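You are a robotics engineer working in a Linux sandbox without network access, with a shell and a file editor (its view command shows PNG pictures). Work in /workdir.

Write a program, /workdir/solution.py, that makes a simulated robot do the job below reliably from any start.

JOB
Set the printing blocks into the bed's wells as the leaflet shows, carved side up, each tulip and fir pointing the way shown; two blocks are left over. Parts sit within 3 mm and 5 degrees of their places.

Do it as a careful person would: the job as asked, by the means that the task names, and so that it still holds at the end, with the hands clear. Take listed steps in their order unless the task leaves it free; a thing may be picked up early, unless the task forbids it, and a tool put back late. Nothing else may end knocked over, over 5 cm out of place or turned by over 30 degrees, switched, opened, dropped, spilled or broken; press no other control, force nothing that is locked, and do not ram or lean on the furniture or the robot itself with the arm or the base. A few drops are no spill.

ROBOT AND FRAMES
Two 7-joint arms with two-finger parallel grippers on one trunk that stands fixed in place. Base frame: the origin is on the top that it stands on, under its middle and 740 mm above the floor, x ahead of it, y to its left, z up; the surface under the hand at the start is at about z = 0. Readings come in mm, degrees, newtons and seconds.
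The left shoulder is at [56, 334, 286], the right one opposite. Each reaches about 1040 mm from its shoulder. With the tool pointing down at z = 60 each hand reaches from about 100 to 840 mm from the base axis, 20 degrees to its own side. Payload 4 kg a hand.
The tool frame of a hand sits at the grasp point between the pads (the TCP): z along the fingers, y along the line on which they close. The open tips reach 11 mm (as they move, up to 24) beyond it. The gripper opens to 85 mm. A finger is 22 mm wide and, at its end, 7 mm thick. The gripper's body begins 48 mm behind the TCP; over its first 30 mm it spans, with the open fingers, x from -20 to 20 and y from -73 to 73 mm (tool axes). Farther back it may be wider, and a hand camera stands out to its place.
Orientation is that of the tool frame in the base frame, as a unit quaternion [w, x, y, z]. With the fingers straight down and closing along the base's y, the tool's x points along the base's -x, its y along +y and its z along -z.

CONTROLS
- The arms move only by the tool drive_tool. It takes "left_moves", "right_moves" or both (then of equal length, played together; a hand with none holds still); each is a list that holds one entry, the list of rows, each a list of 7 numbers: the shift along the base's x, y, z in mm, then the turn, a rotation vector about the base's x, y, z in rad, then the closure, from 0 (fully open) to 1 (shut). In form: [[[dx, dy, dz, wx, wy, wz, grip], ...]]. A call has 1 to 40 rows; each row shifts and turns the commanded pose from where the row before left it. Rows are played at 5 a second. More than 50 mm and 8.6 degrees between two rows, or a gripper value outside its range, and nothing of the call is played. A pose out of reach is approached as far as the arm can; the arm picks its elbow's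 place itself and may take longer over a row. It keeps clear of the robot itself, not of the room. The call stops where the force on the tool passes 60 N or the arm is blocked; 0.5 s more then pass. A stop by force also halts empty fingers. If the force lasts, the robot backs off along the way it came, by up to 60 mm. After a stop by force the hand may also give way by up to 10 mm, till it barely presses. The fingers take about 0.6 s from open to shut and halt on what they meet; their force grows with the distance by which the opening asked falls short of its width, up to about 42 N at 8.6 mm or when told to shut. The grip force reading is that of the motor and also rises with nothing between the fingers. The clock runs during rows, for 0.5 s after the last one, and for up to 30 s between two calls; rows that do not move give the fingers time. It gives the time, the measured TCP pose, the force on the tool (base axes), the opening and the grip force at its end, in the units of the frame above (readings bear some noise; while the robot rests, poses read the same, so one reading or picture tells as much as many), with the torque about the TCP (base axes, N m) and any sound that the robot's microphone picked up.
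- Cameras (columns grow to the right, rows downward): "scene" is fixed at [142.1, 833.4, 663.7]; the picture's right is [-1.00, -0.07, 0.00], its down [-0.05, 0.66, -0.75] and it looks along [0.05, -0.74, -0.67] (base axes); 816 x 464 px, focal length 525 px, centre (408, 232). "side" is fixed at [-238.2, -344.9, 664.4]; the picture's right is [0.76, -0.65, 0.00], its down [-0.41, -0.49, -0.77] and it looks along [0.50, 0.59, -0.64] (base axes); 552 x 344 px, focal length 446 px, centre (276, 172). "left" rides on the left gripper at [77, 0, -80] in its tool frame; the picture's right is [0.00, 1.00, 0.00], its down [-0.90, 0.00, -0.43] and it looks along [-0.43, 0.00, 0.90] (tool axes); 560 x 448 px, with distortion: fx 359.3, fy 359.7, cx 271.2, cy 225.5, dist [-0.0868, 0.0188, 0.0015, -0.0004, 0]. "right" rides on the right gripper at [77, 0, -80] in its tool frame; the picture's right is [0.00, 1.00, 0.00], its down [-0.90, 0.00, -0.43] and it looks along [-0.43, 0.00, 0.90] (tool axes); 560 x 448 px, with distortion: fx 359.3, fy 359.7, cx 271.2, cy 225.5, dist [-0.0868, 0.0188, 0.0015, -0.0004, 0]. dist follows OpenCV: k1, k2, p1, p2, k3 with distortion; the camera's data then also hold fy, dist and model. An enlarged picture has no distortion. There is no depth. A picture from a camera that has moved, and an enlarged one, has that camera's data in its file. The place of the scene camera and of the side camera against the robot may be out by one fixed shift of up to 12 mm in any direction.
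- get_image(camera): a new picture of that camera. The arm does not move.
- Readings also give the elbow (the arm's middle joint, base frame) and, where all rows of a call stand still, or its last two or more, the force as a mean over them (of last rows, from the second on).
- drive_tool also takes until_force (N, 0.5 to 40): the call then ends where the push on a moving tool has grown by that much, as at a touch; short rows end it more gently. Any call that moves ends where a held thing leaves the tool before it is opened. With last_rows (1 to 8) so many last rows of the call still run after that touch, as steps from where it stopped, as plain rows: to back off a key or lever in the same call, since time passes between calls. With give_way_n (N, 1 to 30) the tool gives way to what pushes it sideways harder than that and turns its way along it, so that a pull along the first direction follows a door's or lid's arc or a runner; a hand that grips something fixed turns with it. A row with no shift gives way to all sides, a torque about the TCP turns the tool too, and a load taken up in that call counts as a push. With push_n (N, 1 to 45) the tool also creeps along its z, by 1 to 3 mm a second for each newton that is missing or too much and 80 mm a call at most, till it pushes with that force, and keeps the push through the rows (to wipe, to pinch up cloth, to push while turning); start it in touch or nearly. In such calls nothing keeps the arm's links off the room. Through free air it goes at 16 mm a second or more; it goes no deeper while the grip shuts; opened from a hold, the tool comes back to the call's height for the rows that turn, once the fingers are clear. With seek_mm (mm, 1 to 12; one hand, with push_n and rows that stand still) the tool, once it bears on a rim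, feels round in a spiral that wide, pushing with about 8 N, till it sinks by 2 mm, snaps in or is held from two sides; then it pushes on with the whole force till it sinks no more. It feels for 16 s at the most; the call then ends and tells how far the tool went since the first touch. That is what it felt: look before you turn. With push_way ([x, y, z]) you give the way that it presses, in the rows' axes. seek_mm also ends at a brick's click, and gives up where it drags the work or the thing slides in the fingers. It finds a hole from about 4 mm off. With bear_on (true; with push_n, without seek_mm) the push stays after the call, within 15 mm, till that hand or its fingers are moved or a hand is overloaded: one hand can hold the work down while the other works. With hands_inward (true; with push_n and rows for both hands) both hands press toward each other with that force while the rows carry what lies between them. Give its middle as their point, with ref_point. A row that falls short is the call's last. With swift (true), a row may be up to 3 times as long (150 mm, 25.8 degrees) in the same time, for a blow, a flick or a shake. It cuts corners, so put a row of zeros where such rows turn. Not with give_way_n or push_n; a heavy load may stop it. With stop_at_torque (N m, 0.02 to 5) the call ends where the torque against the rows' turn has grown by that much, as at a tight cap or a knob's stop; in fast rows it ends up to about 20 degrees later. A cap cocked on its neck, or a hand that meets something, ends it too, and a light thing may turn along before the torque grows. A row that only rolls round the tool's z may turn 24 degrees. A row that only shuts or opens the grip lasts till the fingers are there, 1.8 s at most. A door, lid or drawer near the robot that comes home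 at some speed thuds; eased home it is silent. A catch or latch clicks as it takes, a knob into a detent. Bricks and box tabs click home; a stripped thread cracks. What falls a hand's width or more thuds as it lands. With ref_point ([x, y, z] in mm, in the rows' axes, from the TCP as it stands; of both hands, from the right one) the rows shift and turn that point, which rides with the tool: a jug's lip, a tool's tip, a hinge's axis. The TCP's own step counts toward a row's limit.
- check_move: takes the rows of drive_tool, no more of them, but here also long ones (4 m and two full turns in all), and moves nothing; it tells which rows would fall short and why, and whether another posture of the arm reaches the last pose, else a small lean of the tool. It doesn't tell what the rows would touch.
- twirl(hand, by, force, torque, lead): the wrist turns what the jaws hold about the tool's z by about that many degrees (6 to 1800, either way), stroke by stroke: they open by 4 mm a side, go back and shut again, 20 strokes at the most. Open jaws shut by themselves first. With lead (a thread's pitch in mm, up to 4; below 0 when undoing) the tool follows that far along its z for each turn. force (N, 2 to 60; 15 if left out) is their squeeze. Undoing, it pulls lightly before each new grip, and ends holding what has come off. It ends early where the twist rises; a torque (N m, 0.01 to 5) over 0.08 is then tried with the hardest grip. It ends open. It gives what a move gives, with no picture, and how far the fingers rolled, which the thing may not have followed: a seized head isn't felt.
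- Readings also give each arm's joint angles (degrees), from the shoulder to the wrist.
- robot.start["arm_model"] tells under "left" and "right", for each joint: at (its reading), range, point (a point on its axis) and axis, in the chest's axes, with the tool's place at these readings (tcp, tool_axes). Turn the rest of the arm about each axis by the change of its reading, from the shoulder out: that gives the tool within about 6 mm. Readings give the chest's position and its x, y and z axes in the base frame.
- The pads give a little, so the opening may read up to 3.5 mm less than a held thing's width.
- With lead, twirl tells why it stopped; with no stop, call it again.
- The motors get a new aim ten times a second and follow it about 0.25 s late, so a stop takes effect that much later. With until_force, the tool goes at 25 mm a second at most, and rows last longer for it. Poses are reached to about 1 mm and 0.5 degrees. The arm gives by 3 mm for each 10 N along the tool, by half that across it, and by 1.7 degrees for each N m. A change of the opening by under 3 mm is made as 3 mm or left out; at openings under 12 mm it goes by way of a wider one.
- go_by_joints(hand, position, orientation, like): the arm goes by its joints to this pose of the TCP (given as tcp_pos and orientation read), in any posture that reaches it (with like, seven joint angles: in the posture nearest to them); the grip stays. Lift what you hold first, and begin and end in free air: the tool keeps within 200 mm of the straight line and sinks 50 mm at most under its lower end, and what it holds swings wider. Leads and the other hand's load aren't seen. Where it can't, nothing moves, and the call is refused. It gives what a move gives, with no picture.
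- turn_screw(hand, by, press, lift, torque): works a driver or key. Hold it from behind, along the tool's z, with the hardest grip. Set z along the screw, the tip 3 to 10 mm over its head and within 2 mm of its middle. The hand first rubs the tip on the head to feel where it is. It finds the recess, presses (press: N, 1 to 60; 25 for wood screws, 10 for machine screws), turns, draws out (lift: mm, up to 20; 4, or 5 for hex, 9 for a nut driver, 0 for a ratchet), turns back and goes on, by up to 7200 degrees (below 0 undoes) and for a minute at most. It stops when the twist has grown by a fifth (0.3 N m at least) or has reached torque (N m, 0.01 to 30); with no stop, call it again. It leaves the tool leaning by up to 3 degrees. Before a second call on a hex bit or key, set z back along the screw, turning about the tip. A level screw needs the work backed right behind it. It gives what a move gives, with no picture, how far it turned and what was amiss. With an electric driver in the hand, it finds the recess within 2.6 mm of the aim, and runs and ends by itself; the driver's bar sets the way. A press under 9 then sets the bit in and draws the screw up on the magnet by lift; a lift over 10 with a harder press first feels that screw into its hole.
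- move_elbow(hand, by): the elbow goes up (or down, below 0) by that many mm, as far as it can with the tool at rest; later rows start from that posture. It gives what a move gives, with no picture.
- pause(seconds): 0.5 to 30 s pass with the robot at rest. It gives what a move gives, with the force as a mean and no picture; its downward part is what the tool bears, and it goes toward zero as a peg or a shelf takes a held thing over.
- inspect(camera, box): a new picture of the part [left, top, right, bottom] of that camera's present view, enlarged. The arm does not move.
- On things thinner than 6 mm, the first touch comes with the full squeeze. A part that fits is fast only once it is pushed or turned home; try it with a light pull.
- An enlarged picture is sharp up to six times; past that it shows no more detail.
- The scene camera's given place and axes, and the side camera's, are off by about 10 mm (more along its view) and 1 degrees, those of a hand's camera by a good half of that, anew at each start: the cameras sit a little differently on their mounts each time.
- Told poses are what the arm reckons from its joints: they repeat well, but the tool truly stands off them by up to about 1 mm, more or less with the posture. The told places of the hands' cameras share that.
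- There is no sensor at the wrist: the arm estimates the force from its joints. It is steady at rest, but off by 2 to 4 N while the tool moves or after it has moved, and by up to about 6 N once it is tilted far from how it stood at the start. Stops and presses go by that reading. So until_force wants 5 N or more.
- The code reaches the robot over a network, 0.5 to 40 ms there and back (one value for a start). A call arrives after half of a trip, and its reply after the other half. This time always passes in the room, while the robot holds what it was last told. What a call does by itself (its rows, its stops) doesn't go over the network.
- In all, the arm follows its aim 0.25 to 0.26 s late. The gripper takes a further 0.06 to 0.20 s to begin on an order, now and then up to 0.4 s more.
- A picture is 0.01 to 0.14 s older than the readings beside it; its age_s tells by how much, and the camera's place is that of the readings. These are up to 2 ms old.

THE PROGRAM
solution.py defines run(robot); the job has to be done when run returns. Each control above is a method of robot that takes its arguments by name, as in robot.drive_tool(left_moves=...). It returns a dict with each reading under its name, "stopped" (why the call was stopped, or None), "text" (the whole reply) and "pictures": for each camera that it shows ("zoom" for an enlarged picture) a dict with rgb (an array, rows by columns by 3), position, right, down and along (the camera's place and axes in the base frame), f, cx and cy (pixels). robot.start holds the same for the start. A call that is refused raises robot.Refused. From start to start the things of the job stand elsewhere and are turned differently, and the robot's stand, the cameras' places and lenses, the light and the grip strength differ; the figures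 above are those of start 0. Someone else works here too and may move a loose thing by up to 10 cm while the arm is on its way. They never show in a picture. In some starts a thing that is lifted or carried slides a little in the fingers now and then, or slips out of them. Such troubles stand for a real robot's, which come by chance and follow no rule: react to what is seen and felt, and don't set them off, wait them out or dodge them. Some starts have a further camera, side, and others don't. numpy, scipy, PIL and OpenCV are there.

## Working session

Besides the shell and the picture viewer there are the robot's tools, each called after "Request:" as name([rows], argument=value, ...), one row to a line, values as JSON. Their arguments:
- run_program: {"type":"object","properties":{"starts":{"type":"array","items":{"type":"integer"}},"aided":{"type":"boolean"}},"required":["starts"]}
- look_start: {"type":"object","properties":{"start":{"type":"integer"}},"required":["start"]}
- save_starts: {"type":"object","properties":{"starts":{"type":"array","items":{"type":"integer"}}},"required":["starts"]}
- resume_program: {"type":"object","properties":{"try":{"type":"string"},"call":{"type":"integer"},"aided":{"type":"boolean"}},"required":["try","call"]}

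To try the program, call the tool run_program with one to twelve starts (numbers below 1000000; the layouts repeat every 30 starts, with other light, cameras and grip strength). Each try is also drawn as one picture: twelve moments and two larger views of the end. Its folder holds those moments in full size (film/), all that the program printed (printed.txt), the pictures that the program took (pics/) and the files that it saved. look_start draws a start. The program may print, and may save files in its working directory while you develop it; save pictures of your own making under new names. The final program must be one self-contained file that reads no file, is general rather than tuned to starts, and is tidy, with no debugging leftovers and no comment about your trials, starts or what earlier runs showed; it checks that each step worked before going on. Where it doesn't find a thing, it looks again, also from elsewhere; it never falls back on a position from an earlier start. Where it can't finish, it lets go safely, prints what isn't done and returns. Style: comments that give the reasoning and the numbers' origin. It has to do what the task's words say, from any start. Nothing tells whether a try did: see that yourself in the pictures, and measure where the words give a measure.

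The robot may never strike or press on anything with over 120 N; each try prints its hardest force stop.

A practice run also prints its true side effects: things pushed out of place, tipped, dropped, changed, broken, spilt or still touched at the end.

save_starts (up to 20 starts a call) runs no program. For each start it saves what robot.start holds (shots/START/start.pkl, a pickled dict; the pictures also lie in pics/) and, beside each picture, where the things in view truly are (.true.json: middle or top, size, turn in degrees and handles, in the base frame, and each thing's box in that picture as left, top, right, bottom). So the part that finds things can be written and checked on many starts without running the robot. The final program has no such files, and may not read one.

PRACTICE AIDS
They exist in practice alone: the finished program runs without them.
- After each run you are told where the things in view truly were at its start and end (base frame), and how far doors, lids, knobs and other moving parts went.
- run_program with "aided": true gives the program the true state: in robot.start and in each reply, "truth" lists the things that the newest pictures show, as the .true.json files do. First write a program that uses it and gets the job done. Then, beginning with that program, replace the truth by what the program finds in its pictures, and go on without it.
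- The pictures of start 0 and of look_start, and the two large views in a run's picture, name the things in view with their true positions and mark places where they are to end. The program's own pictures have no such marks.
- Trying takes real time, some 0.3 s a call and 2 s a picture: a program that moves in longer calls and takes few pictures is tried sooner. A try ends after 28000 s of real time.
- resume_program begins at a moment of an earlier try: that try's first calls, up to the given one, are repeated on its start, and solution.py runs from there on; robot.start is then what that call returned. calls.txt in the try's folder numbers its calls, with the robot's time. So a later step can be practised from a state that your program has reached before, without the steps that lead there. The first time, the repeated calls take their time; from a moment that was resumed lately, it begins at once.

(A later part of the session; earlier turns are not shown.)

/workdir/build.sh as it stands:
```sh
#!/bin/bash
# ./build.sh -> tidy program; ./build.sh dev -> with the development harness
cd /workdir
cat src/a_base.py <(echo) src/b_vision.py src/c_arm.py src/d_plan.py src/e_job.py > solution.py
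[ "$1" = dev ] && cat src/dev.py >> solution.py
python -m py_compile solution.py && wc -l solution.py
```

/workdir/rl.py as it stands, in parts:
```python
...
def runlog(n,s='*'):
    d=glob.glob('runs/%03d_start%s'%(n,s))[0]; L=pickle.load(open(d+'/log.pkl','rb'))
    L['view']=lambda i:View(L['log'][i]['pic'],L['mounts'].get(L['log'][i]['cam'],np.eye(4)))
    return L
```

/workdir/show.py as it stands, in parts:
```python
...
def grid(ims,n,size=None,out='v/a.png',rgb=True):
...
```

```bash
cd /workdir && cat src/dev.py rl.py show.py t11.py t10.py fa.sh
```

```text
# ======== development harness ========
import pickle, time as _time
np.set_printoptions(precision=1, suppress=True, linewidth=200)
_DROP = 0.0; _rng = np.random.default_rng(); _HELD = []; _CASES = []
_LOG = []; _OUT = open("dev.txt", "w"); _T0 = _time.time(); _J = {"drops": 0}
def _say(*a):
    print("%6.1f" % _J.get("clock", 0), *a, file=_OUT, flush=True)
def _six(p):
    return np.array([*p[:3, 3], *Rotation.from_matrix(p[:3, :3]).as_rotvec(degrees=True)])
def _xyz(p):
    return "(%.1f %.1f %.1f y%.1f t%.1f)" % (*p[:3, 3], yaw_of(p), tilt_of(p))
class _Robot:
    def __init__(s, r): s.r = r; s.start = r.start; s.Refused = r.Refused; s.n = 0; s.pics = 0
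    def __getattr__(s, name):
        f = getattr(s.r, name)
        def g(**k):
            s.n += 1
            if _DROP and name == "drive_tool":
                h = "left" if "left_moves" in k else "right"; arm = [a for a in _J["job"].arms if a.name == h][0]; rows = k[h + "_moves"][0]
                if arm.loaded and len(rows) > 5 and len(k) == 1 and _J["drops"] < 24 and _rng.random() < _DROP:
                    path = arm.pose[:3, 3] + np.cumsum(np.array(rows)[:, :3], axis=0)
                    ok = np.flatnonzero(over_bed(arm.room.bed, path, 25))
                    if len(ok) > 1:
                        cut = max(1, _rng.choice(ok) - 2); _J["drops"] += 1
                        f(**{h + "_moves": [rows[:cut] + [[*r[:6], 0.3] for r in (rows[cut:] + [[0.0] * 7] * 3)[:3]]]})
                        f(**{h + "_moves": [[[0, 0, 25, 0, 0, 0, 0.3]] * 2]})
                        k = {h + "_moves": [[[0, 0, 0, 0, 0, 0, 1]]]}; _say("INJECTED DROP")
            try: r = f(**k)
            except s.Refused as e:
                _say("REFUSED", name, str(e)[:200]); raise
            _J["clock"] = r.get("clock", _J.get("clock", 0))
            if name in ("get_image", "inspect"):
                s.pics += 1; _J["pic"] = len(_LOG)
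                _LOG.append(dict(n=s.n, cam=k["camera"], pic=list(r["pictures"].values())[0], truth=r.get("truth")))
                _say("  #%d pic%d" % (s.n, len(_LOG) - 1), k["camera"])
            elif name == "check_move":
                if "fall short" in r["text"]: _say("  #%d CHECK" % s.n, r["text"][r["text"].find("(row"):][:200].replace("\n", " "))
            else:
                h = k.get("hand") or ("left" if "left_moves" in k else "right")
                opt = {a: b for a, b in k.items() if "moves" not in a and a not in ("position", "orientation", "hand", "by", "push_way", "like")}
                _say("  #%d" % s.n, name[:5], h, len(k.get(h + "_moves", [[]])[0]), opt or "", np.array(r[h + "_tcp_pos"]), "q", np.round(r[h + "_joint angles"]).astype(int),
                     "F", np.round(r[h + "_ft_force"]).astype(int), "w", r[h + "_gripper_width"], ("STOP " + str(r["stopped"])[11:80]) if r["stopped"] else "",
                     r.get("the %s tool went since the first touch" % h, ""))
            return r
        return g
def _wrap(owner, name, show):
    f = getattr(owner, name) if not isinstance(owner, dict) else owner[name]
    def g(*a, **k):
        try: r = f(*a, **k)
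        except Trouble as e:
            _say(name, "TROUBLE", e); raise
        t = show(r, *a, **k)
        if t: _say(name, t)
        return r
    if isinstance(owner, dict): owner[name] = g
    else: setattr(owner, name, g)
def _plan(p, job, well):
    if p is None: return "well %d: none" % well
    return "well %d %s cost %.0f %s from %s to %s st %s open %d" % (well, p.block.kind, p.cost, p.arm.name, _xyz(p.block.pose), _xyz(p.target), p.arm.states_of((p.block.pose @ p.hold)[None])[0].round(), p.opening)
_wrap(Job, "plan_for", _plan)
_wrap(Job, "calibrate", lambda r, job, arm: "%s bed %s mount %s" % (arm.name, _xyz(arm.bed), np.round(_six(arm.mount), 2).tolist()))
_wrap(Job, "read_leaflet", lambda r, job, v: "%s %s" % (_xyz(job.room.leaflet), " ".join(k[0] + str(y) for k, y in job.pattern)))
_wrap(Job, "notice", lambda r, job, *a, **k: "%s | known %d hints %s" % (" ".join(b.kind[0] + _xyz(b.pose) for b in r), len(job.blocks), [(k[0], *p[:2].round().astype(int).tolist()) for k, p in job.hints]))
_wrap(Job, "look_at", lambda r, job, p, d, *a: "%s d%d" % (p, d))
_wrap(Job, "measure_held", lambda r, job, arm, view, kind, hold: _HELD.append((_J["pic"], kind, hold, r)) or "change %s share %.2f" % (_six(hold @ inverse(r)), _J["fit"][0]))
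_wrap(Job, "sits_in", lambda r, job, view, well, bed: "%d %s share %.2f err %s" % (well, r, _J["fit"][0], _six(inverse(job.seat(well, bed)) @ _J["fit"][1])))
_wrap(Job, "set_in", lambda *a: None); _wrap(Job, "take", lambda *a: None)
_wrap(globals(), "fit_body", lambda r, views, *a: "%d views middle %s tilt %.0f" % (len(views), middle_of(r), tilt_of(r)))
_wrap(globals(), "agreement", lambda r, *a: "%.2f" % r)
_wrap(globals(), "with_motif", lambda r, *a: "centre %s tilt %.0f" % (carry(r, (0, 0, 13)), tilt_of(r)))
_wrap(globals(), "strongest_vote", lambda r, views, *a: "%d views %s %.2f" % (len(views), r[0], r[1]))
_locate = Job.locate
def _loc(job, kind, place):
    first = len(_LOG); _say("LOCATE", kind, place); _locate(job, kind, place)
    _CASES.append(dict(kind=kind, place=place, pics=list(range(first, len(_LOG))), blocks=[(b.kind, b.pose) for b in job.blocks], seated=job.seated()))
    _say("LOCATED", [b.kind[0] + _xyz(b.pose) for b in job.blocks if norm(b.pose[:3, 3] - place) < 200 and b.kind == kind], "TRUTH",
         [(t["centre"], t["tilt"]) for t in (_LOG[-1]["truth"] or []) if t["name"].startswith(kind) and norm(t["centre"] - place) < 200 and (t["tilt"] or t["centre"][2] != 25)])
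Job.locate = _loc
def print(*a, _print=print, **k):
    _print(*a, **k)
    if not k: _say("PRINT", *a)
_wrap(Arm, "travel", lambda *a, **k: None)
_wrap(Arm, "foresee", lambda r, arm, poses: None if r[1] == len(poses) else "%s %d of %d" % (arm.name, r[1], len(poses)))
_wrap(globals(), "fit_block", lambda r, *a, **k: _J.update(fit=r))
_wrap(Job, "identify", lambda r, job, view, kind, pixel: None if r[0] > 0.85 or r[0] < 0.4 else "%s share %.2f %s" % (kind, r[0], _xyz(r[1])))
_wrap(globals(), "fit_bed", lambda r, views, bed, *a, **k: "count %d moved %s" % (r[2], _xyz(inverse(bed) @ r[0])))
_wrap(globals(), "find_bed", lambda r, *a, **k: _xyz(r))
_wrap(globals(), "find_leaflet", lambda r, *a, **k: _xyz(r))
_run = run
_init = Job.__init__
def _keep(s, robot): _init(s, robot); _J["job"] = s
Job.__init__ = _keep
def run(robot):
    r = _Robot(robot)
    try: _run(r)
    except BaseException:
        import traceback; _say(traceback.format_exc()); raise
    finally:
        job = _J["job"]
        pickle.dump(dict(log=_LOG, held=_HELD, cases=_CASES, mounts={a.name: a.mount for a in job.arms}, beds={a.name: a.bed for a in job.arms}, eyes={a.name: a.eye for a in job.arms}, leaflet=job.room.leaflet), open("log.pkl", "wb"))
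        print("sim %.0f s, real %.0f s, calls %d, pics %d" % (_J.get("clock", 0), _time.time() - _T0, r.n, r.pics))
from core import *
import pickle,glob
from show import grid
np.set_printoptions(precision=2,suppress=True,linewidth=200)
def runlog(n,s='*'):
    d=glob.glob('runs/%03d_start%s'%(n,s))[0]; L=pickle.load(open(d+'/log.pkl','rb'))
    L['view']=lambda i:View(L['log'][i]['pic'],L['mounts'].get(L['log'][i]['cam'],np.eye(4)))
    return L
import pickle,cv2,numpy as np,sys
def grid(ims,n,size=None,out='v/a.png',rgb=True):
    if size is None: size=(max(i.shape[1] for i in ims),max(i.shape[0] for i in ims))
    o=[]
    for i in ims:
        if i.ndim==2: i=np.dstack([i]*3)
        s=min(size[0]/i.shape[1],size[1]/i.shape[0])
        if abs(s-1)>1e-3: i=cv2.resize(i,None,fx=s,fy=s,interpolation=cv2.INTER_AREA if s<1 else cv2.INTER_CUBIC)
        c=np.zeros((size[1],size[0],3),np.uint8); i=i[:size[1],:size[0]]; c[:i.shape[0],:i.shape[1]]=i; o.append(c)
    while len(o)%n: o.append(o[0]*0)
    im=np.vstack([np.hstack(o[k:k+n]) for k in range(0,len(o),n)])
    cv2.imwrite(out,im[:,:,::-1] if rgb else im)
from rl import *
import glob,json
ims=[];rows=[]
def probe(tag,v,pose):
    top=lattice(np.arange(-17.0,18),np.arange(-17.0,18))
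    m=(abs(top[...,0])+abs(top[...,1]))
    pts=carry(pose,top+[0,0,26]); pw=carry(pose,top+[0,0,23])
    red,blue,br=v.tones; G=v.rgb[...,1].astype(np.float32)
    f=lambda a,p,k:np.median(v.sample(a.astype(np.float32),p)[k])
    a=m<12; b=m>24
    rows.append((tag,f(G,pts,a),f(red,pts,a),f(blue,pts,a),f(br,pts,a),f(G,pw,b),f(red,pw,b),f(blue,pw,b),v.sample(v.masks['lozenge'],pts)[a].mean(),v.sample(v.masks['lozenge'],pw)[b].mean()))
    p=v.pixels(pose[:3,3]+[0,0,20]).astype(int); ims.append(cv2.copyMakeBorder(v.rgb,50,50,50,50,cv2.BORDER_CONSTANT)[p[1]:p[1]+100,p[0]:p[0]+100])
B={'a':[(297,230,95),(297,302,91)],'b':[(514,377,50),(565,428,46)],'c':[(259,-122,140),(209,-71,136)]}
for n,s in ((11,3),(11,5),(11,8),(11,19),(10,1),(10,7),(10,10),(10,28),(10,12),(10,2),(10,16),(10,27)):
    L=runlog(n,s); bed=L['beds']['left']
    for i in range(8):
        v=L['view'](i)
        for k in (0,1):
            pose=bed@level(-8,180+72*k,0,0)
            if v.shows(carry(pose,BLOCK_CORNERS)).all() and v.pixels(pose[:3,3])[1]<290: probe((s,i),v,pose); break
import collections
by=collections.defaultdict(list)
for r in rows: by[r[0][0]].append(r)
print('start: G red blue bright | woodG red blue | hit false')
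for s,rs in by.items():
    rs.sort(key=lambda r:r[1])
    for r in (rs[0],rs[-1]): print(r[0],np.array(r[1:]))
grid(ims[:60],12,(100,100))
from rl import *
import time,sys,core
cases=pickle.load(open('cases.pkl','rb'))
def solids_of(bed,leaflet,blocks):
    sheet=carry(sheet_of(leaflet),lattice(np.linspace(-8,SHEET_LENGTH,20),np.linspace(-SHEET_HALF-8,SHEET_HALF+8,20)).reshape(-1,3))
    brass=carry(bed,np.array(list(product((102,111),np.linspace(-125,125,11),(0,22)))))
    return [sheet,brass]+[carry(b,BLOCK_CORNERS) for b in blocks]
def sunk_fn(bed,blocks):
    pts=np.array(list(product((-19,0,19),(-19,0,19),(0,11.5,23))),float)
    def sunk(poses):
        P=carry(poses,pts); loc=carry(inverse(bed),P)
        inwell=np.min([np.maximum(abs(loc[...,0]-x),abs(loc[...,1]-y)) for x,y in WELLS],axis=0)<WELL_HALF+1.5
        floor=np.where(over_bed(bed,P,-2),np.where(inwell,WELL_FLOOR,BED_TOP),0)
        d=np.clip(floor-P[...,2],0,8).max(axis=1)
        for b in blocks:
            if norm(b[:3,3]-poses[0,:3,3])<90:
                l=carry(inverse(b),P)-BODY_MIDDLE
                d=np.maximum(d,(np.array([19,19,11.5])-abs(l)).min(axis=-1).max(axis=1))
        return 0.01*np.maximum(d-1,0)
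    return sunk
ims=[]
for s,k,idx in cases:
    if k[1] in((390.0,-146.0,39.0),(389.0,-139.0,38.0),(486.0,326.0,42.0)): pass
    L=runlog(11,s); c=np.array(k[1]); bed=L['beds']['left']
    vs=[(i,L['view'](i)) for i in idx]; vs=[(i,v) for i,v in vs if v.pixels(c)[1]<0.6*448 and 'held' and i not in [h[0] for h in L['held']]]
    if len(vs)<2: continue
    ch=[vs[0]]
    while len(ch)<min(int(sys.argv[1]),len(vs)):
        ch.append(max(vs,key=lambda a:min(norm(unit(a[1].pose[:3,3]-c)-unit(b[1].pose[:3,3]-c)) for b in ch)))
    views=[v for _,v in ch]; kind={'t':'tulip','f':'fir','r':'rosette'}[k[0]]
    votes=[];allb=[]
    for i,v in ch:
        bl=[level(*t['centre'][:2],t['centre'][2]-13,t['yaw']) for t in L['log'][i]['truth'] if 'block' in t['name'] and t['tilt']<4]
        votes.append(votes_for(v,kind,solids_of(bed,L['leaflet'],bl))); allb=allb or bl
    t=time.time()
    m,val=strongest_vote(views,votes,c+[20,-20,0])
    pose=fit_body(views,votes,m,bed,allb)
    pose=with_motif(views,votes,kind,pose)
    print(s,k[:3],[i for i,_ in ch],'peak',m-c,'%.2f'%val,'err',carry(pose,(0,0,13))-c,'tilt %.0f'%tilt_of(pose),'agree %.2f'%agreement(views,votes,pose),[round(agreement([a],[b],pose),2) for a,b in zip(views,votes)],'%.1fs'%(time.time()-t))
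    for v in (views+[None]*3)[:4]:
        if v is None: ims.append(np.zeros((140,140,3),np.uint8)); continue
        im=v.rgb.copy(); C=corners((-19,-19,0),(19,19,23)); P=v.pixels(carry(pose,C))
        for a in range(8):
            for b in range(a):
                if (C[a]!=C[b]).sum()==1: cv2.line(im,tuple((P[a]*16).astype(int)),tuple((P[b]*16).astype(int)),(255,0,255) if C[a][2]==C[b][2]==23 else (0,90,255),1,cv2.LINE_AA,4)
        p=v.pixels(c).astype(int); ims.append(cv2.copyMakeBorder(im,70,70,70,70,cv2.BORDER_CONSTANT)[p[1]:p[1]+140,p[0]:p[0]+140])
grid(ims,8,(160,160))
#!/bin/bash
./build.sh && cp solution.py core.py
timeout 570 python fake.py $(seq 0 2 29) > f1.txt 2>&1 & timeout 570 python fake.py $(seq 1 2 29) > f2.txt 2>&1; wait; cat f1.txt f2.txt | sort -n | cut -c1-260
```

```bash
cd /workdir && sed -n 262,284p src/e_job.py; echo ......; sed -n 270,288p src/c_arm.py; grep -E "LOCATE|with_motif|agreement|plan_for|PRINT|TROUBLE|CHECK|INJECTED" runs/012_start5/dev.txt | awk '$1>470 && $1<720' | cut -c1-230
```

```text
                    pose = fit_body(close, votes, aim, self.room.bed, self.obstacles())
                    if agreement(close, votes, pose) > 0.7:
                        self.blocks.append(Block(kind, with_motif(close, votes, kind, pose), 400.0))
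                        self.sift_hints()
                        return

    # -- Planning --

    def grasps(self, block, choice):
        """(cost, arm, hold, opening) for each of these holds that an arm can take on a block."""
        choice = choice[(block.pose @ choice)[:, 2, 2] < -0.6]
        tools = block.pose @ choice
        wide, narrow = (fingers_fit(tools, opening, self.room.bed, self.obstacles(block)) for opening in (WIDE, NARROW))
        off_centre = np.maximum(norm(carry(tools, [(0, 0, FINGER_TIP - INSET)])[:, 0] - middle_of(block.pose)) - 5, 0)
        hovers = backed(tools, HOVER)
        for arm in self.arms:
            hidden = ~arm.in_sight((hovers @ arm.eye)[:, :3, 3], carry(block.pose, (0, 0, MOTIF_TOP)))
            cost = (self.detour(arm, hovers) + strain(arm, tools, block.pose)
                    + 0.3 * abs(arm.states_of(tools)[:, 4:]).sum(axis=1) + off_centre + 8 * ~wide + 80 * hidden)
            for failed in (pose for other, pose in self.failed if other is arm):
                # A marker far out on the hand tells apart places, sides and leans alike.
                cost += 100 * (norm(carry(tools, [(100, 0, -200)])[:, 0] - carry(failed, (100, 0, -200))) < 25)
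            for index in np.flatnonzero(narrow & np.isfinite(cost)):
......
        for count in range(30):
            one, other = trees[count % 2], trees[1 - count % 2]
            grow(one, self.aims(one), free)
            grow(other, tips_of(one[-30:]), free)
            lengths = [np.array([norm(np.diff(trail, axis=0) / STATE_ROW).sum() for trail in tree]) for tree in trees]
            totals = np.where(rows_between(*map(tips_of, trees)) < 0.3, np.add.outer(*lengths), np.inf)
            if np.isfinite(totals.min()):
                first, second = np.unravel_index(totals.argmin(), totals.shape)
                trail = np.vstack([trees[0][first], trees[1][second][::-1]])
                return self.poses_of(along_trail(straightened(trail, free) if direct else trail, 70))
        return None

    # -- The arm as it will really move --

    def kinematics(self, joints):
        """The tool's pose, and a point on each joint's axis with its direction."""
        link, points, axes = self.chest, [], []
        for angle, point, axis in zip(joints - self.model["at"], self.model["point"], self.model["axis"]):
            points.append(carry(link, point))
 475.4 LOCATED ['r(189.3 211.0 -0.0 y-51.6 t0.0)'] TRUTH [([189.0, 211.0, 13.0], 0)]
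 475.4 plan_for well 10 rosette cost 11 right from (189.3 211.0 -0.0 y-51.6 t0.0) to (291.2 -34.4 12.0 y-90.0 t0.0) st [ 77. 556.  33.  52.  -0.   0.] open 56
 486.2 INJECTED DROP
 489.8 PRINT Looking for the rosette block, as it slipped out of the fingers.
 490.9 LOCATE rosette [251.5 113.2   0. ]
 498.6   #368 CHECK (row 10: the arm would meet the other arm; short by 5.0 mm and 3.0 degrees; no clear posture reaches the last pose from here; it does with the tool turned by [10.0, 10.0, 6.0] degrees about the base a
 498.6   #369 CHECK (row 10: the arm would meet the other arm; short by 5.0 mm and 3.0 degrees; no clear posture reaches the last pose from here; it does with the tool turned by [10.0, 10.0, 6.0] degrees about the base a
 498.6   #370 CHECK (row 10: the arm would meet the other arm; short by 6.0 mm and 5.0 degrees; no clear posture reaches the last pose from here; it does with the tool turned by [10.0, 10.0, 6.0] degrees about the base a
 498.6   #371 CHECK (row 9: the arm would meet the other arm; short by 6.0 mm and 7.0 degrees; no clear posture reaches the last pose from here; it does with the tool turned by [10.0, 10.0, 6.0] degrees about the base ax
 498.6 travel TROUBLE the right arm found no way
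 506.8 agreement 0.92
 506.8 with_motif centre [162.6 281.3  20.5] tilt 92
 506.8 LOCATED ['r(150.2 277.3 21.0 y107.7 t92.4)'] TRUTH [([163.0, 281.0, 19.0], 90)]
 506.8 plan_for well 10 rosette cost 68 right from (150.2 277.3 21.0 y107.7 t92.4) to (143.4 180.0 10.9 y90.0 t35.0) st [ 69. 686.  35. 130. -27.  -3.] open 56
 515.0 agreement 1.00
 526.7 travel TROUBLE the right arm found no way
 526.7 PRINT Trying another way, as the right arm found no way.
 526.7 travel TROUBLE the right arm found no way
 530.1 travel TROUBLE the right arm found no way
 530.1 INJECTED DROP
 533.8 PRINT Looking for the rosette block, as it slipped out of the fingers.
 534.9 LOCATE rosette [189.  191.1   0. ]
 547.6 LOCATED [] TRUTH []
 547.6 plan_for well 10: none
 547.6 travel TROUBLE the right arm found no way
 556.8 plan_for well 10: none
 566.0 plan_for well 10: none
 568.8 travel TROUBLE the right arm found no way
 568.8   #421 CHECK (row 24: the arm would meet the robot's body; short by 10.0 mm and 1.0 degrees; another posture of the arm reaches the last pose)
 581.3 plan_for well 10: none
 591.3 plan_for well 10: none
 613.5 plan_for well 10: none
 613.5 travel TROUBLE the left arm found no way
 613.5 travel TROUBLE the left arm found no way
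 623.0 plan_for well 10: none
 631.0 plan_for well 10: none
 640.5 plan_for well 10: none
 650.0 plan_for well 10: none
 660.6   #465 CHECK (row 8: the arm would meet the robot's body; short by 40.0 mm and 7.0 degrees; another posture of the arm reaches the last pose)
 667.0 plan_for well 10: none
 667.0   #471 CHECK (row 3: the arm would meet the other arm; short by 50.0 mm and 4.0 degrees; another posture of the arm reaches the last pose)
 677.8 plan_for well 10: none
 677.8 travel TROUBLE the left arm found no way
 691.4 plan_for well 10: none
 693.9 plan_for well 10: none
 704.3 plan_for well 10: none
 704.3 PRINT The rosette for well 11 has to wait: no rosette block was found.
 704.3 plan_for well 11 fir cost 26 left from (135.6 -172.7 0.0 y6.7 t0.0) to (235.0 -33.7 12.0 y0.0 t0.0) st [-81. 508.  33.  -2.  -0.  -0.] open 56
```

```bash
cd /workdir && cat fake.py; nproc; free -g
```

```text
# kinematic stand-in for the robot, with perception taken from the truth
import sys,time,pickle,numpy as np,cv2
import core
from core import *
from lay import load,things
np.set_printoptions(precision=0,suppress=True,linewidth=220)
beds=pickle.load(open('beds.pkl','rb')); beds[12]=level(392,246,0,-45)
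PAT=[('tulip', 0), ('rosette', 0), ('tulip', 180), ('fir', 90), ('fir', 270), ('rosette', 0), ('rosette', 0), ('tulip', 270), ('tulip', 90), ('fir', 180), ('rosette', 0), ('fir', 0)]
class Refused(Exception): pass
class Fake:
    Refused=Refused
    def __init__(s,i,verbose=False):
        s.start=load(i); s.verbose=verbose; s.clock=0; s.calls=0; s.checks=0
        T=things(i%30); L=[t for t in T if t['name']=='leaflet'][0]
        s.leaflet=level(*L['centre'][:2],0,L['yaw']+90)@level(-96,0); s.bed=beds[i%30]
        s.blocks=[]
        for b in T:
            if 'block' in b['name'] and not any(norm(o.pose[:2,3]-b['centre'][:2])<20 for o in s.blocks): s.blocks.append(Block(b['name'].split()[0],level(*b['centre'][:2],0,b['yaw']+90),0))
        s.room=Room(); s.room.bed=s.bed; s.room.leaflet=s.leaflet; s.room.margin=0
        s.r={k:v for k,v in s.start.items() if k!='pictures'}
        s.arm={n:Arm(s,n,s.r,s.room) for n in('left','right')}; s.arm['left'].other=s.arm['right']; s.arm['right'].other=s.arm['left']
        s.q={n:np.array(s.r[n+'_joint angles'],float) for n in s.arm}; s.held={n:None for n in s.arm}
        s.worst={'room':999,'arms':999,'swivel':0}; s.notes=[]
        for n in s.arm: s.update(n)
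    def update(s,n):
        T,pts,_=s.arm[n].kinematics(s.q[n])
        s.r[n+'_tcp_pos']=T[:3,3].tolist(); s.r[n+'_orientation']=np.roll(Rotation.from_matrix(T[:3,:3]).as_quat(),1).tolist()
        s.r[n+'_joint angles']=s.q[n].tolist(); s.r[n+'_elbow']=pts[3].tolist()
        if s.held[n]: s.held[n][0].pose=T@s.held[n][1]
    def ik(s,n,q,pose,its=3):
        for _ in range(its):
            T,p,a=s.arm[n].kinematics(q); J=np.vstack([np.cross(a,T[:3,3]-p).T/1000,a.T])
            e=np.r_[(pose[:3,3]-T[:3,3])/1000,cv2.Rodrigues(pose[:3,:3]@T[:3,:3].T)[0][:,0]]
            q=q+np.degrees(J.T@np.linalg.solve(J@J.T+1e-5*np.eye(6),e))
        return q
    def fault(s,n,q,pose):
        a=s.arm[n]; T,p,_=a.kinematics(q); R=a.model['range']
        if norm(T[:3,3]-pose[:3,3])>2: return 'reach'
        if (q<R[:,0]).any() or (q>R[:,1]).any(): return 'joint %s'%q
        B=a.balls(T[None],[p[3]])
        if (from_rods(B,MAST+a.other.column)-RADII).min()<-SQUEEZE/2-3: return 'trunk'
        if (from_rods(B[:,:len(HAND)],a.column)-HAND[:,3]).min()<-SQUEEZE/2-3: return 'own'
        if from_balls(B,a.other.present_balls())[0]<0: return 'other arm'
    def play(s,n,rows,commit):
        a=s.arm[n]; pose=a.pose; q=s.q[n]
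        assert 1<=len(rows)<=40
        for k,row in enumerate(rows):
            if commit and (norm(np.array(row[:3]))>50 or norm(np.array(row[3:6]))>np.radians(8.6)): raise Refused('row too long')
            steps=max(1,int(norm(np.array(row[:3]))/30),int(norm(np.array(row[3:6]))/0.1))
            for _ in range(steps):
                pose=frame(Rotation.from_rotvec(np.array(row[3:6])/steps).as_matrix()@pose[:3,:3],pose[:3,3]+np.array(row[:3])/steps)
                q=s.ik(n,q,pose); f=s.fault(n,q,pose)
                if f: return 'row %d %s'%(k,f)
                if commit: s.q[n]=q; s.update(n); s.watch(n)
    def watch(s,n):
        a=s.arm[n]; B=a.present_balls(); g,ab=s.room.gaps(B)
        s.worst['room']=min(s.worst['room'],g.min()); s.worst['arms']=min(s.worst['arms'],from_balls(B,a.other.present_balls())[0]); s.worst['swivel']=max(s.worst['swivel'],a.swivel())
    def say(s,*a):
        if s.verbose: print('%5.0f'%s.clock,*a)
    def reply(s,stopped=None): s.calls+=1; return dict(s.r,stopped=stopped,text='',clock=s.clock)
    def check_move(s,**k):
        (key,(rows,)),=k.items(); f=s.play(key.split('_')[0],rows,False); s.checks+=1
        if f: s.say('  CHECK',key,f)
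        return {'text':'fall short' if f else 'ok'}
    def drive_tool(s,**k):
        key=[x for x in k if x.endswith('_moves')][0]; n=key.split('_')[0]; rows=k[key][0]; a=s.arm[n]
        if 'until_force' in k and s.held[n]: rows=rows+[[0,0,3,0,0,0,1]]
        f=s.play(n,rows,True); s.clock+=0.2*len(rows)+0.6
        if f: s.notes.append('blocked '+f)
        g=rows[-1][6]
        if g<1 and s.held[n]: P=s.held[n][0].pose; s.held[n][0].pose=level(*P[:2,3],12*over_bed(s.bed,P[:3,3]),yaw_of(P))
        if g<1: s.held[n]=None; s.r[n+'_gripper_width']=85*(1-g)
        elif not s.held[n]:
            b=min(s.blocks,key=lambda b:norm(carry(b.pose,(0,0,12))-carry(a.pose,(0,0,16))))
            ok=norm(carry(b.pose,(0,0,12))-carry(a.pose,(0,0,16)))<20
            s.held[n]=(b,inverse(a.pose)@b.pose) if ok else None; s.r[n+'_gripper_width']=38 if ok else 0
        if len(rows)>4: s.say('  drive',n,len(rows),a.states_of(a.pose[None])[0],'q',s.q[n],'sw %.0f'%a.swivel(),f or '')
        return s.reply(f)
    def move_elbow(s,hand,by):
        a=s.arm[hand]; pose=a.pose; z0=s.r[hand+'_elbow'][2]; s.clock+=2
        for _ in range(200):
            if a.swivel()<12 or s.r[hand+'_elbow'][2]-z0>by: break
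            T,p,ax=a.kinematics(s.q[hand]); J=np.vstack([np.cross(ax,T[:3,3]-p).T/1000,ax.T]); nv=np.linalg.svd(J)[2][-1]
            q=max((s.ik(hand,s.q[hand]+d*nv,pose,2) for d in(-2,2)),key=lambda q:a.kinematics(q)[1][3,2])
            if s.fault(hand,q,pose): break
            s.q[hand]=q; s.update(hand); s.watch(hand)
        s.say('  elbow',hand,s.q[hand],'sw %.0f'%a.swivel()); return s.reply()
    def go_by_joints(s,hand,position,orientation,like):
        q=s.ik(hand,np.array(like),s.arm[hand].pose,30); s.clock+=abs(q-s.q[hand]).max()/20; s.q[hand]=q; s.update(hand); s.notes.append('joints'); s.say('  joints',hand,q); return s.reply()
    def get_image(s,camera):
        p=dict(s.start['pictures'][camera])
        if camera in s.arm:
            c=s.arm[camera].pose@s.arm[camera].eye; p.update(position=c[:3,3],right=c[:3,0],down=c[:3,1],along=c[:3,2])
        return {'pictures':{camera:p,'zoom':p}}
    def inspect(s,camera,box): return s.get_image(camera)
def stub(F,rng):
    off=level(*rng.normal(size=2)*10,0,rng.normal()*1.5); loff=level(*rng.normal(size=2)*15,0,rng.normal()*2)
    core.find_bed=lambda *a:F.bed@off
    core.with_brass_ahead=lambda v,b:b
    core.find_wells=lambda v,b:F.bed
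    core.fit_bed=lambda v,b,*a:(F.bed,np.eye(4),999)
    core.find_leaflet=lambda v,b:F.leaflet@(loff if len(v)<6 else np.eye(4))
    core.read_panel=lambda *a:PAT
    def visible(job,view,p):
        px=view.pixels(p); a=job.arms[0]; eye=view.pose[:3,3]
        fixed=eye[2]>640
        ok=view.shows(p,15)&a.in_sight(eye,p)
        return ok if fixed else ok&((px[...,1]<0.7*view.size[1])|(abs(px[...,0]-271)<60))
    def motifs_in(job,view):
        for b in F.blocks:
            p=carry(b.pose,(0,0,26))
            if visible(job,view,p) and not any(norm(job.seat(w)[:3,3]-b.pose[:3,3])<8 for w in job.filled): yield b.kind,b,p
    Job.motifs_in=motifs_in
    Job.identify=lambda job,view,kind,b:(1.0,level(*b.pose[:2,3],0 if b.pose[2,3]<6 else 12,yaw_of(b.pose)))
    def sample(view,image,points):
        ok=view.shows(points)
        if image=='table':
            ok=ok&~over_bed(F.bed,points)&(carry(inverse(F.bed),points)[...,0]>-420)
            for b in F.blocks: ok=ok&(norm(points[...,:2]-b.pose[:2,3])>24)
        else: ok=ok&over_bed(F.bed,points)
        return ok*1.0
    View.sample=sample; View.masks={'table':'table','brown':'brown'}
    Job.measure_held=lambda job,arm,view,kind,hold:hold
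    Job.sits_in=lambda job,view,well,bed:any(norm(job.seat(well)[:3,3]-b.pose[:3,3])<5 for b in F.blocks)
def trial(i,verbose=False,seed=0):
    F=Fake(i,verbose); stub(F,np.random.default_rng(i+100*seed)); t=time.time(); said=[]
    core.print=lambda m:(said.append(m),F.say(m))
    tr=Arm.travel; fails=[0]
    def travel(a,goal,*x,**k):
        F.say('travel',a.name,a.states_of(a.pose[None])[0],'->',a.states_of(goal[None])[0],k.get('yielding',''))
        try: return tr(a,goal,*x,**k)
        except Trouble as e: fails[0]+=1; F.say('  TROUBLE',e); raise
    Arm.travel=travel
    try: run(F)
    finally: Arm.travel=tr
    print(i,'OK ' if said[-1].startswith('All') else 'BAD','sim %.0f cpu %.0f calls %d checks %d noway %d'%(F.clock,time.time()-t,F.calls,F.checks,fails[0]),{k:round(v) for k,v in F.worst.items()},F.notes[:4],[m[:60] for m in said[:-1][:2]],len(said)-1,flush=True)
    return F
if __name__=='__main__':
    v='-v' in sys.argv; ids=[int(a) for a in sys.argv[1:] if a!='-v']
    for i in ids or range(30): trial(i,v)
2
               total        used        free      shared  buff/cache   available
Mem:               3           0           2           0           0           3
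Swap:              0           0           0
```

```bash
cd /workdir && awk '$1>=506 && $1<=548' runs/012_start5/dev.txt | cut -c1-220; ls runs/012_start5 runs/012_start5/film | head -50; tail -30 runs/012_start5/printed.txt | cut -c1-200
```

```text
 506.8   #376 drive right 9  [258.5 180.8 122.2] q [ 12  64 -53  94 -14  38 104] F [-1  3  2] w 84.8  
 506.8   #377 pic73 right
 506.8 look_at [161.5 278.2  26. ] d260
 506.8 identify lozenge share 0.82 (297.5 301.4 0.0 y1.5 t0.0)
 506.8 identify lozenge share 0.77 (297.7 229.6 0.0 y5.2 t0.0)
 506.8 notice  | known 3 hints []
 506.8 strongest_vote 5 views [161.5 278.2  26. ] 3.46
 506.8 fit_body 4 views middle [161.2 280.8  20.6] tilt 88
 506.8 agreement 0.92
 506.8 with_motif centre [162.6 281.3  20.5] tilt 92
 506.8 LOCATED ['r(150.2 277.3 21.0 y107.7 t92.4)'] TRUTH [([163.0, 281.0, 19.0], 90)]
 506.8 plan_for well 10 rosette cost 68 right from (150.2 277.3 21.0 y107.7 t92.4) to (143.4 180.0 10.9 y90.0 t35.0) st [ 69. 686.  35. 130. -27.  -3.] open 56
 512.3   #378 move_ right 0  [258.8 180.7 121.5] q [ 34  51 -11  95 -58  58 136] F [0 2 2] w 84.8  
 515.0   #380 drive right 11  [195.4 287.2  97.7] q [ 66  70  -4  30 -19  96 131] F [-2  1  4] w 55.9  
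 515.0   #381 pic74 right
 515.0 agreement 1.00
 518.4   #382 drive right 4 {'until_force': 12} [163.3 280.8  35.5] q [ 67  70  -5  43 -18  83 133] F [-2  0  1] w 55.9  
 520.0   #383 drive right 1  [163.5 280.9  35.8] q [ 67  70  -5  43 -18  83 133] F [-2  0  0] w 38.4  
 521.3   #384 drive right 4  [164. 281.  91.] q [ 68  66  -4  41 -20  88 132] F [-1 -1  0] w 38.4  
 521.3 foresee right 67 of 71
 524.8   #386 drive right 14  [202.8 165.5 137.5] q [92 38 20 87 -3 57 83] F [1 1 0] w 38.4  
 524.8 foresee right 42 of 51
 524.8 foresee right 42 of 51
 524.8 foresee right 61 of 71
 526.7   #388 drive right 6  [149.  179.3 113.6] q [105  42  22  88   7  53  80] F [-1 -1  2] w 38.4  
 526.7 foresee right 51 of 71
 526.7 foresee right 34 of 71
 526.7 travel TROUBLE the right arm found no way
 526.7 PRINT Trying another way, as the right arm found no way.
 526.7 foresee right 33 of 51
 526.7 foresee right 33 of 51
 526.7 foresee right 53 of 71
 526.7 foresee right 50 of 71
 526.7 travel TROUBLE the right arm found no way
 526.7 foresee right 22 of 51
 526.7 foresee right 22 of 51
 526.7 foresee right 38 of 71
 526.7 foresee right 49 of 71
 529.1   #390 drive right 6  [137.5 149.  123.7] q [107  44  26  84   1  66  61] F [-1 -1  3] w 38.4  
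 530.1   #391 move_ right 0  [136.9 149.  122.9] q [104  44  20  84   5  66  57] F [-2 -1  3] w 38.4  
 530.1 foresee right 47 of 71
 530.1 travel TROUBLE the right arm found no way
 530.1 INJECTED DROP
 533.8   #393 drive right 1  [189.  191.1 160. ] q [100  40  16  84  17  59  80] F [-1 -2  1] w 0.0  
 533.8 PRINT Looking for the rosette block, as it slipped out of the fingers.
 534.9   #394 drive right 3  [188.7 191.4 191.2] q [99 37 16 82 17 63 81] F [-1 -1  2] w 0.0  
 534.9 LOCATE rosette [189.  191.1   0. ]
 536.6   #396 drive right 6  [172.3 190.7 225.6] q [ 81  34   5  75  -3  72 105] F [-2 -1  2] w 84.8  
 536.6   #397 pic75 right
 536.6 look_at [189.  191.1   0. ] d320
 536.6 notice  | known 3 hints []
 536.6 strongest_vote 1 views [-11.   -8.9  26. ] 0.00
 540.9   #399 drive right 16  [205.3 251.9 216.9] q [ 83  57  26  34 -20 103   7] F [-1 -1  2] w 84.8  
 540.9   #400 pic76 right
 540.9 look_at [189.  191.1   0. ] d320
 540.9 identify lozenge share 0.77 (297.5 230.3 0.0 y4.2 t0.0)
 540.9 notice  | known 3 hints []
 540.9 strongest_vote 2 views [-11.   -8.9  26. ] 0.00
 544.6   #402 drive right 14  [250.4 175.3 216. ] q [ 84  41  43  74 -38  82 -55] F [-1  3  2] w 84.8  
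 544.6   #403 pic77 right
 544.6 look_at [189.  191.1   0. ] d320
 544.6 identify lozenge share 0.73 (297.4 229.3 0.0 y4.9 t0.0)
 544.6 notice  | known 3 hints []
 544.6 strongest_vote 3 views [-11.  286.1  26. ] 0.00
 547.6   #405 drive right 10  [205.3 129.8 218.6] q [ 109   32   63   99  -43   64 -108] F [0 0 2] w 84.8  
 547.6   #406 pic78 right
 547.6 look_at [189.  191.1   0. ] d320
 547.6 identify lozenge share 0.84 (297.3 230.3 0.0 y5.7 t0.0)
 547.6 identify lozenge share 0.78 (297.4 302.3 0.0 y91.1 t0.0)
 547.6 notice  | known 3 hints []
 547.6 strongest_vote 4 views [-11.  356.1  26. ] 0.00
 547.6 LOCATED [] TRUTH []
 547.6 plan_for well 10: none
 547.6   #407 pic79 scene
 547.6   #408 pic80 side
 547.6 travel TROUBLE the right arm found no way
 547.6 foresee right 64 of 70
runs/012_start5:
calls.txt
dev.txt
film
film.png
log.pkl
pics
printed.txt
solution.py

runs/012_start5/film:
00_0s.png
01_51s.png
02_129s.png
03_206s.png
04_321s.png
05_492s.png
06_614s.png
07_650s.png
08_694s.png
09_828s.png
10_1000s.png
11_1117s.png
Looking for the rosette block, as it slipped out of the fingers.
Looking for the rosette block, as it slipped out of the fingers.
Looking for the tulip block, as it slipped out of the fingers.
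Looking for the fir block, as it slipped out of the fingers.
Looking for the rosette block, as it slipped out of the fingers.
Looking for the rosette block, as it slipped out of the fingers.
Trying another way, as the right arm found no way.
Trying another way, as the right arm found no way.
Trying another way, as the right arm found no way.
Trying another way, as the right arm found no way.
Trying another way, as the right arm found no way.
Trying another way, as the right arm found no way.
Trying another way, as the right arm found no way.
Looking for the rosette block, as it slipped out of the fingers.
Looking for the rosette block, as it slipped out of the fingers.
Trying another way, as the right arm found no way.
Looking for the rosette block, as it slipped out of the fingers.
The rosette for well 11 has to wait: no rosette block was found.
The rosette for well 11 has to wait: no rosette block was found.
The rosette for well 11 has to wait: no rosette block was found.
Not done: wells [11] (counted down the columns from the left).
sim 1117 s, real 1754 s, calls 811, pics 224
```

```bash
cd /workdir && ./build.sh && cp solution.py core.py && python t11.py; grep -E "LOCATE|with_motif|agreement|plan_for|PRINT|TROUBLE|INJECTED" runs/012_start3/dev.txt | awk '$1>150 && $1<620' | cut -c1-200 | head -90
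```

```text
1843 solution.py
start: G red blue bright | woodG red blue | hit false
(3, 2) [227.     0.05  -0.24   1.75 233.59   0.02  -0.06   0.     0.  ]
(3, 7) [239.55   0.05  -0.22   1.83 247.58   0.02  -0.04   0.     0.  ]
(5, 0) [186.83   0.14  -1.05   2.74 182.5    0.15  -0.31   0.91   0.  ]
(5, 1) [205.54   0.09  -0.8    2.18 201.42   0.09  -0.24   0.8    0.  ]
(8, 0) [220.59   0.1   -0.67   2.25 221.02   0.08  -0.17   0.84   0.  ]
(8, 4) [253.66   0.04  -0.63   2.21 254.69   0.03  -0.17   0.63   0.  ]
(19, 0) [198.53   0.11  -0.86   2.64 195.96   0.11  -0.27   0.86   0.  ]
(19, 5) [234.53   0.08  -0.58   1.87 237.52   0.07  -0.14   0.12   0.  ]
(1, 7) [198.13   0.09  -0.61   1.94 203.55   0.08  -0.15   0.52   0.  ]
(1, 3) [218.08   0.08  -0.61   2.26 220.85   0.07  -0.15   0.46   0.  ]
(7, 5) [245.     0.04  -0.46   1.92 248.88   0.03  -0.11   0.01   0.  ]
(7, 0) [252.    -0.    -0.68   2.33 254.29  -0.01  -0.2    0.83   0.  ]
(10, 0) [197.27   0.09  -0.79   2.33 199.79   0.09  -0.24   0.87   0.  ]
(10, 5) [241.24   0.03  -0.51   1.84 247.19   0.01  -0.12   0.01   0.  ]
(28, 4) [190.78   0.13  -0.98   2.84 186.62   0.14  -0.31   0.86   0.  ]
(28, 0) [248.48   0.01  -0.67   2.19 252.58  -0.02  -0.17   0.84   0.  ]
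(12, 7) [243.51   0.06  -0.57   2.1  245.03   0.05  -0.14   0.07   0.  ]
(12, 3) [253.09   0.06  -0.4    2.02 254.44   0.05  -0.01   0.04   0.  ]
(2, 0) [182.36   0.12  -0.96   2.35 178.35   0.12  -0.29   0.92   0.  ]
(2, 1) [229.25   0.07  -0.53   1.88 230.41   0.05  -0.14   0.08   0.  ]
(16, 4) [196.29   0.14  -0.89   2.02 205.48   0.13  -0.25   0.76   0.  ]
(16, 1) [250.62   0.03  -0.78   1.94 253.63   0.01  -0.2    0.77   0.  ]
(27, 1) [209.36   0.11  -0.78   1.89 221.58   0.1   -0.2    0.8    0.  ]
(27, 7) [233.26   0.1   -0.72   2.07 245.87   0.07  -0.18   0.72   0.  ]
 150.3 PRINT Looking for the tulip block, as it is not seen carved side up.
 151.8 LOCATE tulip [536.7 387.4   0. ]
 165.9 agreement 0.95
 165.9 with_motif centre [513.6 376.    9.3] tilt 179
 165.9 LOCATED ['t(513.5 375.9 22.3 y139.5 t179.3)'] TRUTH []
 165.9 plan_for well 3 tulip cost 143 left from (513.5 375.9 22.3 y139.5 t179.3) to (594.3 380.1 22.4 y150.0 t98.0) st [ 18. 610.  29.  31.  36.  -0.] open 56
 172.6 agreement 1.00
 187.9 PRINT Looking for the tulip block, as it is not seen carved side up.
 189.2 LOCATE tulip [566.  331.8   0. ]
 207.2 agreement 0.67
 216.0 agreement 0.72
 216.0 with_motif centre [569.6 331.3  18.7] tilt 94
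 216.0 LOCATED ['t(563.1 342.5 19.7 y119.8 t94.3)'] TRUTH []
 216.0 plan_for well 3 tulip cost 64 left from (563.1 342.5 19.7 y119.8 t94.3) to (627.4 274.4 8.5 y-60.0 t26.5) st [-10. 578.  34. -50.  23.   0.] open 56
 223.6 agreement 0.31
 223.6 PRINT Looking for the tulip block, as it was not seen in its place.
 224.8 LOCATE tulip [582.7 307.9   0. ]
 238.2 agreement 0.83
 238.2 with_motif centre [569.6 331.   18.8] tilt 95
 238.2 LOCATED ['t(563.1 342.2 19.9 y-58.1 t94.8)'] TRUTH []
 238.2 plan_for well 3 tulip cost 62 left from (563.1 342.2 19.9 y-58.1 t94.8) to (626.3 276.3 12.1 y120.0 t39.5) st [ -5. 541.  35. -55.  10.  -0.] open 56
 244.6 agreement 1.00
 259.4 PRINT Looking for the tulip block, as it is not seen carved side up.
 260.8 LOCATE tulip [599.4 324.1   0. ]
 272.8 agreement 0.99
 272.8 with_motif centre [625.8 278.8  12.7] tilt 175
 272.8 LOCATED ['t(625.7 277.7 25.6 y-60.2 t175.2)'] TRUTH []
 272.8 plan_for well 3 tulip cost 148 left from (625.7 277.7 25.6 y-60.2 t175.2) to (545.7 410.0 19.7 y-60.0 t91.5) st [ 15. 470.  32. 102.  39.  -3.] open 56
 280.5 agreement 1.00
 296.1 PRINT Looking for the tulip block, as it is not seen carved side up.
 297.5 LOCATE tulip [572.9 362.1   0. ]
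 311.3 agreement 0.47
 315.9 agreement 0.52
 322.4 agreement 0.60
 334.4 agreement 0.65
 345.1 agreement 0.68
 345.1 LOCATED [] TRUTH []
 345.1 plan_for well 3 fir cost 20 left from (391.3 530.7 -0.0 y156.8 t0.0) to (440.9 233.8 12.0 y44.9 t0.0) st [ 31. 387.  33.  36.   0.  -0.] open 56
 358.8 INJECTED DROP
 363.2 PRINT Looking for the fir block, as it slipped out of the fingers.
 364.3 LOCATE fir [446.9 376.7   0. ]
 377.6 agreement 0.98
 377.6 with_motif centre [541.9 416.3  18.3] tilt 89
 377.6 LOCATED ['f(453.0 430.7 0.0 y161.8 t0.0)', 'f(536.0 427.9 18.0 y-152.8 t88.7)'] TRUTH [([453.0, 431.0, 13.0], 0)]
 377.6 plan_for well 3 fir cost 51 left from (536.0 427.9 18.0 y-152.8 t88.7) to (599.3 361.2 2.3 y-150.0 t7.0) st [ -9. 580.  31. -54.  37.   0.] open 56
 385.4 agreement 0.99
 399.4 PRINT Looking for the fir block, as it is not seen carved side up.
 400.8 LOCATE fir [570.1 411.4   0. ]
 412.0 agreement 0.54
 422.0 agreement 0.57
 428.4 agreement 0.63
 435.3 agreement 0.69
 450.9 agreement 0.62
 450.9 LOCATED ['f(452.7 430.2 0.0 y162.1 t0.0)'] TRUTH [([453.0, 431.0, 13.0], 0)]
 450.9 plan_for well 3 fir cost 14 right from (176.2 168.2 -0.0 y47.9 t0.0) to (441.8 233.8 12.0 y45.0 t0.0) st [ 77. 512.  33. -29.   0.   0.] open 56
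 465.9 INJECTED DROP
 469.7 PRINT Looking for the fir block, as it slipped out of the fingers.
 470.8 LOCATE fir [324.  221.3   0. ]
 481.4 LOCATED ['f(152.0 279.4 -0.0 y-48.1 t0.0)'] TRUTH [([152.0, 280.0, 13.0], 0), ([201.0, 215.0, 19.0], 90)]
 481.4 plan_for well 3 fir cost 35 left from (452.7 430.2 0.0 y162.1 t0.0) to (440.9 233.8 12.0 y44.9 t0.0) st [ 14. 405.  33. -32.   0.   0.] open 56
 504.8 plan_for well 4 fir cost 15 left from (246.4 -20.2 0.0 y167.4 t0.0) to (401.4 273.5 12.0 y-135.1 t0.0) st [-62. 397.  33. -41.   0.  -0.] open 56
 517.0 INJECTED DROP
 521.2 PRINT Looking for the fir block, as it slipped out of the fingers.
 522.3 LOCATE fir [397.6 232.8   0. ]
 545.7 agreement 0.73
 545.7 with_motif centre [572.4 354.5  18.8] tilt 89
 545.7 LOCATED [] TRUTH [([453.0, 166.0, 36.0], 170), ([201.0, 215.0, 19.0], 90)]
 545.7 plan_for well 4 fir cost 58 left from (581.5 363.8 18.5 y135.4 t88.7) to (514.8 422.7 9.1 y120.0 t28.5) st [-13. 418.  33.  57. -30.   2.] open 56
 551.7 agreement 0.97
 567.1 PRINT Looking for the fir block, as it is not seen carved side up.
 568.4 LOCATE fir [551.2 442.7   0. ]
 579.8 agreement 0.34
 583.7 agreement 0.66
 590.2 agreement 0.71
 590.2 with_motif centre [598.7 383.   18.4] tilt 92
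 590.2 LOCATED ['f(605.6 394.0 18.7 y-122.8 t91.7)'] TRUTH []
 590.2 plan_for well 4 fir cost 61 left from (605.6 394.0 18.7 y-122.8 t91.7) to (601.5 302.7 5.1 y60.0 t15.5) st [-20. 439.  30.  78. -46.  -0.] open 56
 599.1 agreement 0.99
 617.4 PRINT Looking for the fir block, as it is not seen carved side up.
 618.7 LOCATE fir [621.1 336.8   0. ]
```

```bash
cd /workdir && cat > t12.py <<'EOF'
from rl import *
L=runlog(12,3)
ims=[]
for i in (2,3,7,20,21,22):
    v=L['view'](i); ims.append(v.rgb)
grid(ims,3,(560,448))
EOF
python t12.py; grep -n "pic2[0-3] \|pic1[6-9] " runs/012_start3/dev.txt
```

```text
86:  85.9   #64 pic16 left
98:  99.3   #73 pic17 left
103: 101.8   #76 pic18 left
109: 105.0   #79 pic19 left
115: 111.6   #83 pic20 left
125: 116.3   #86 pic21 left
131: 124.4   #92 pic22 left
138: 130.2   #97 pic23 left
```

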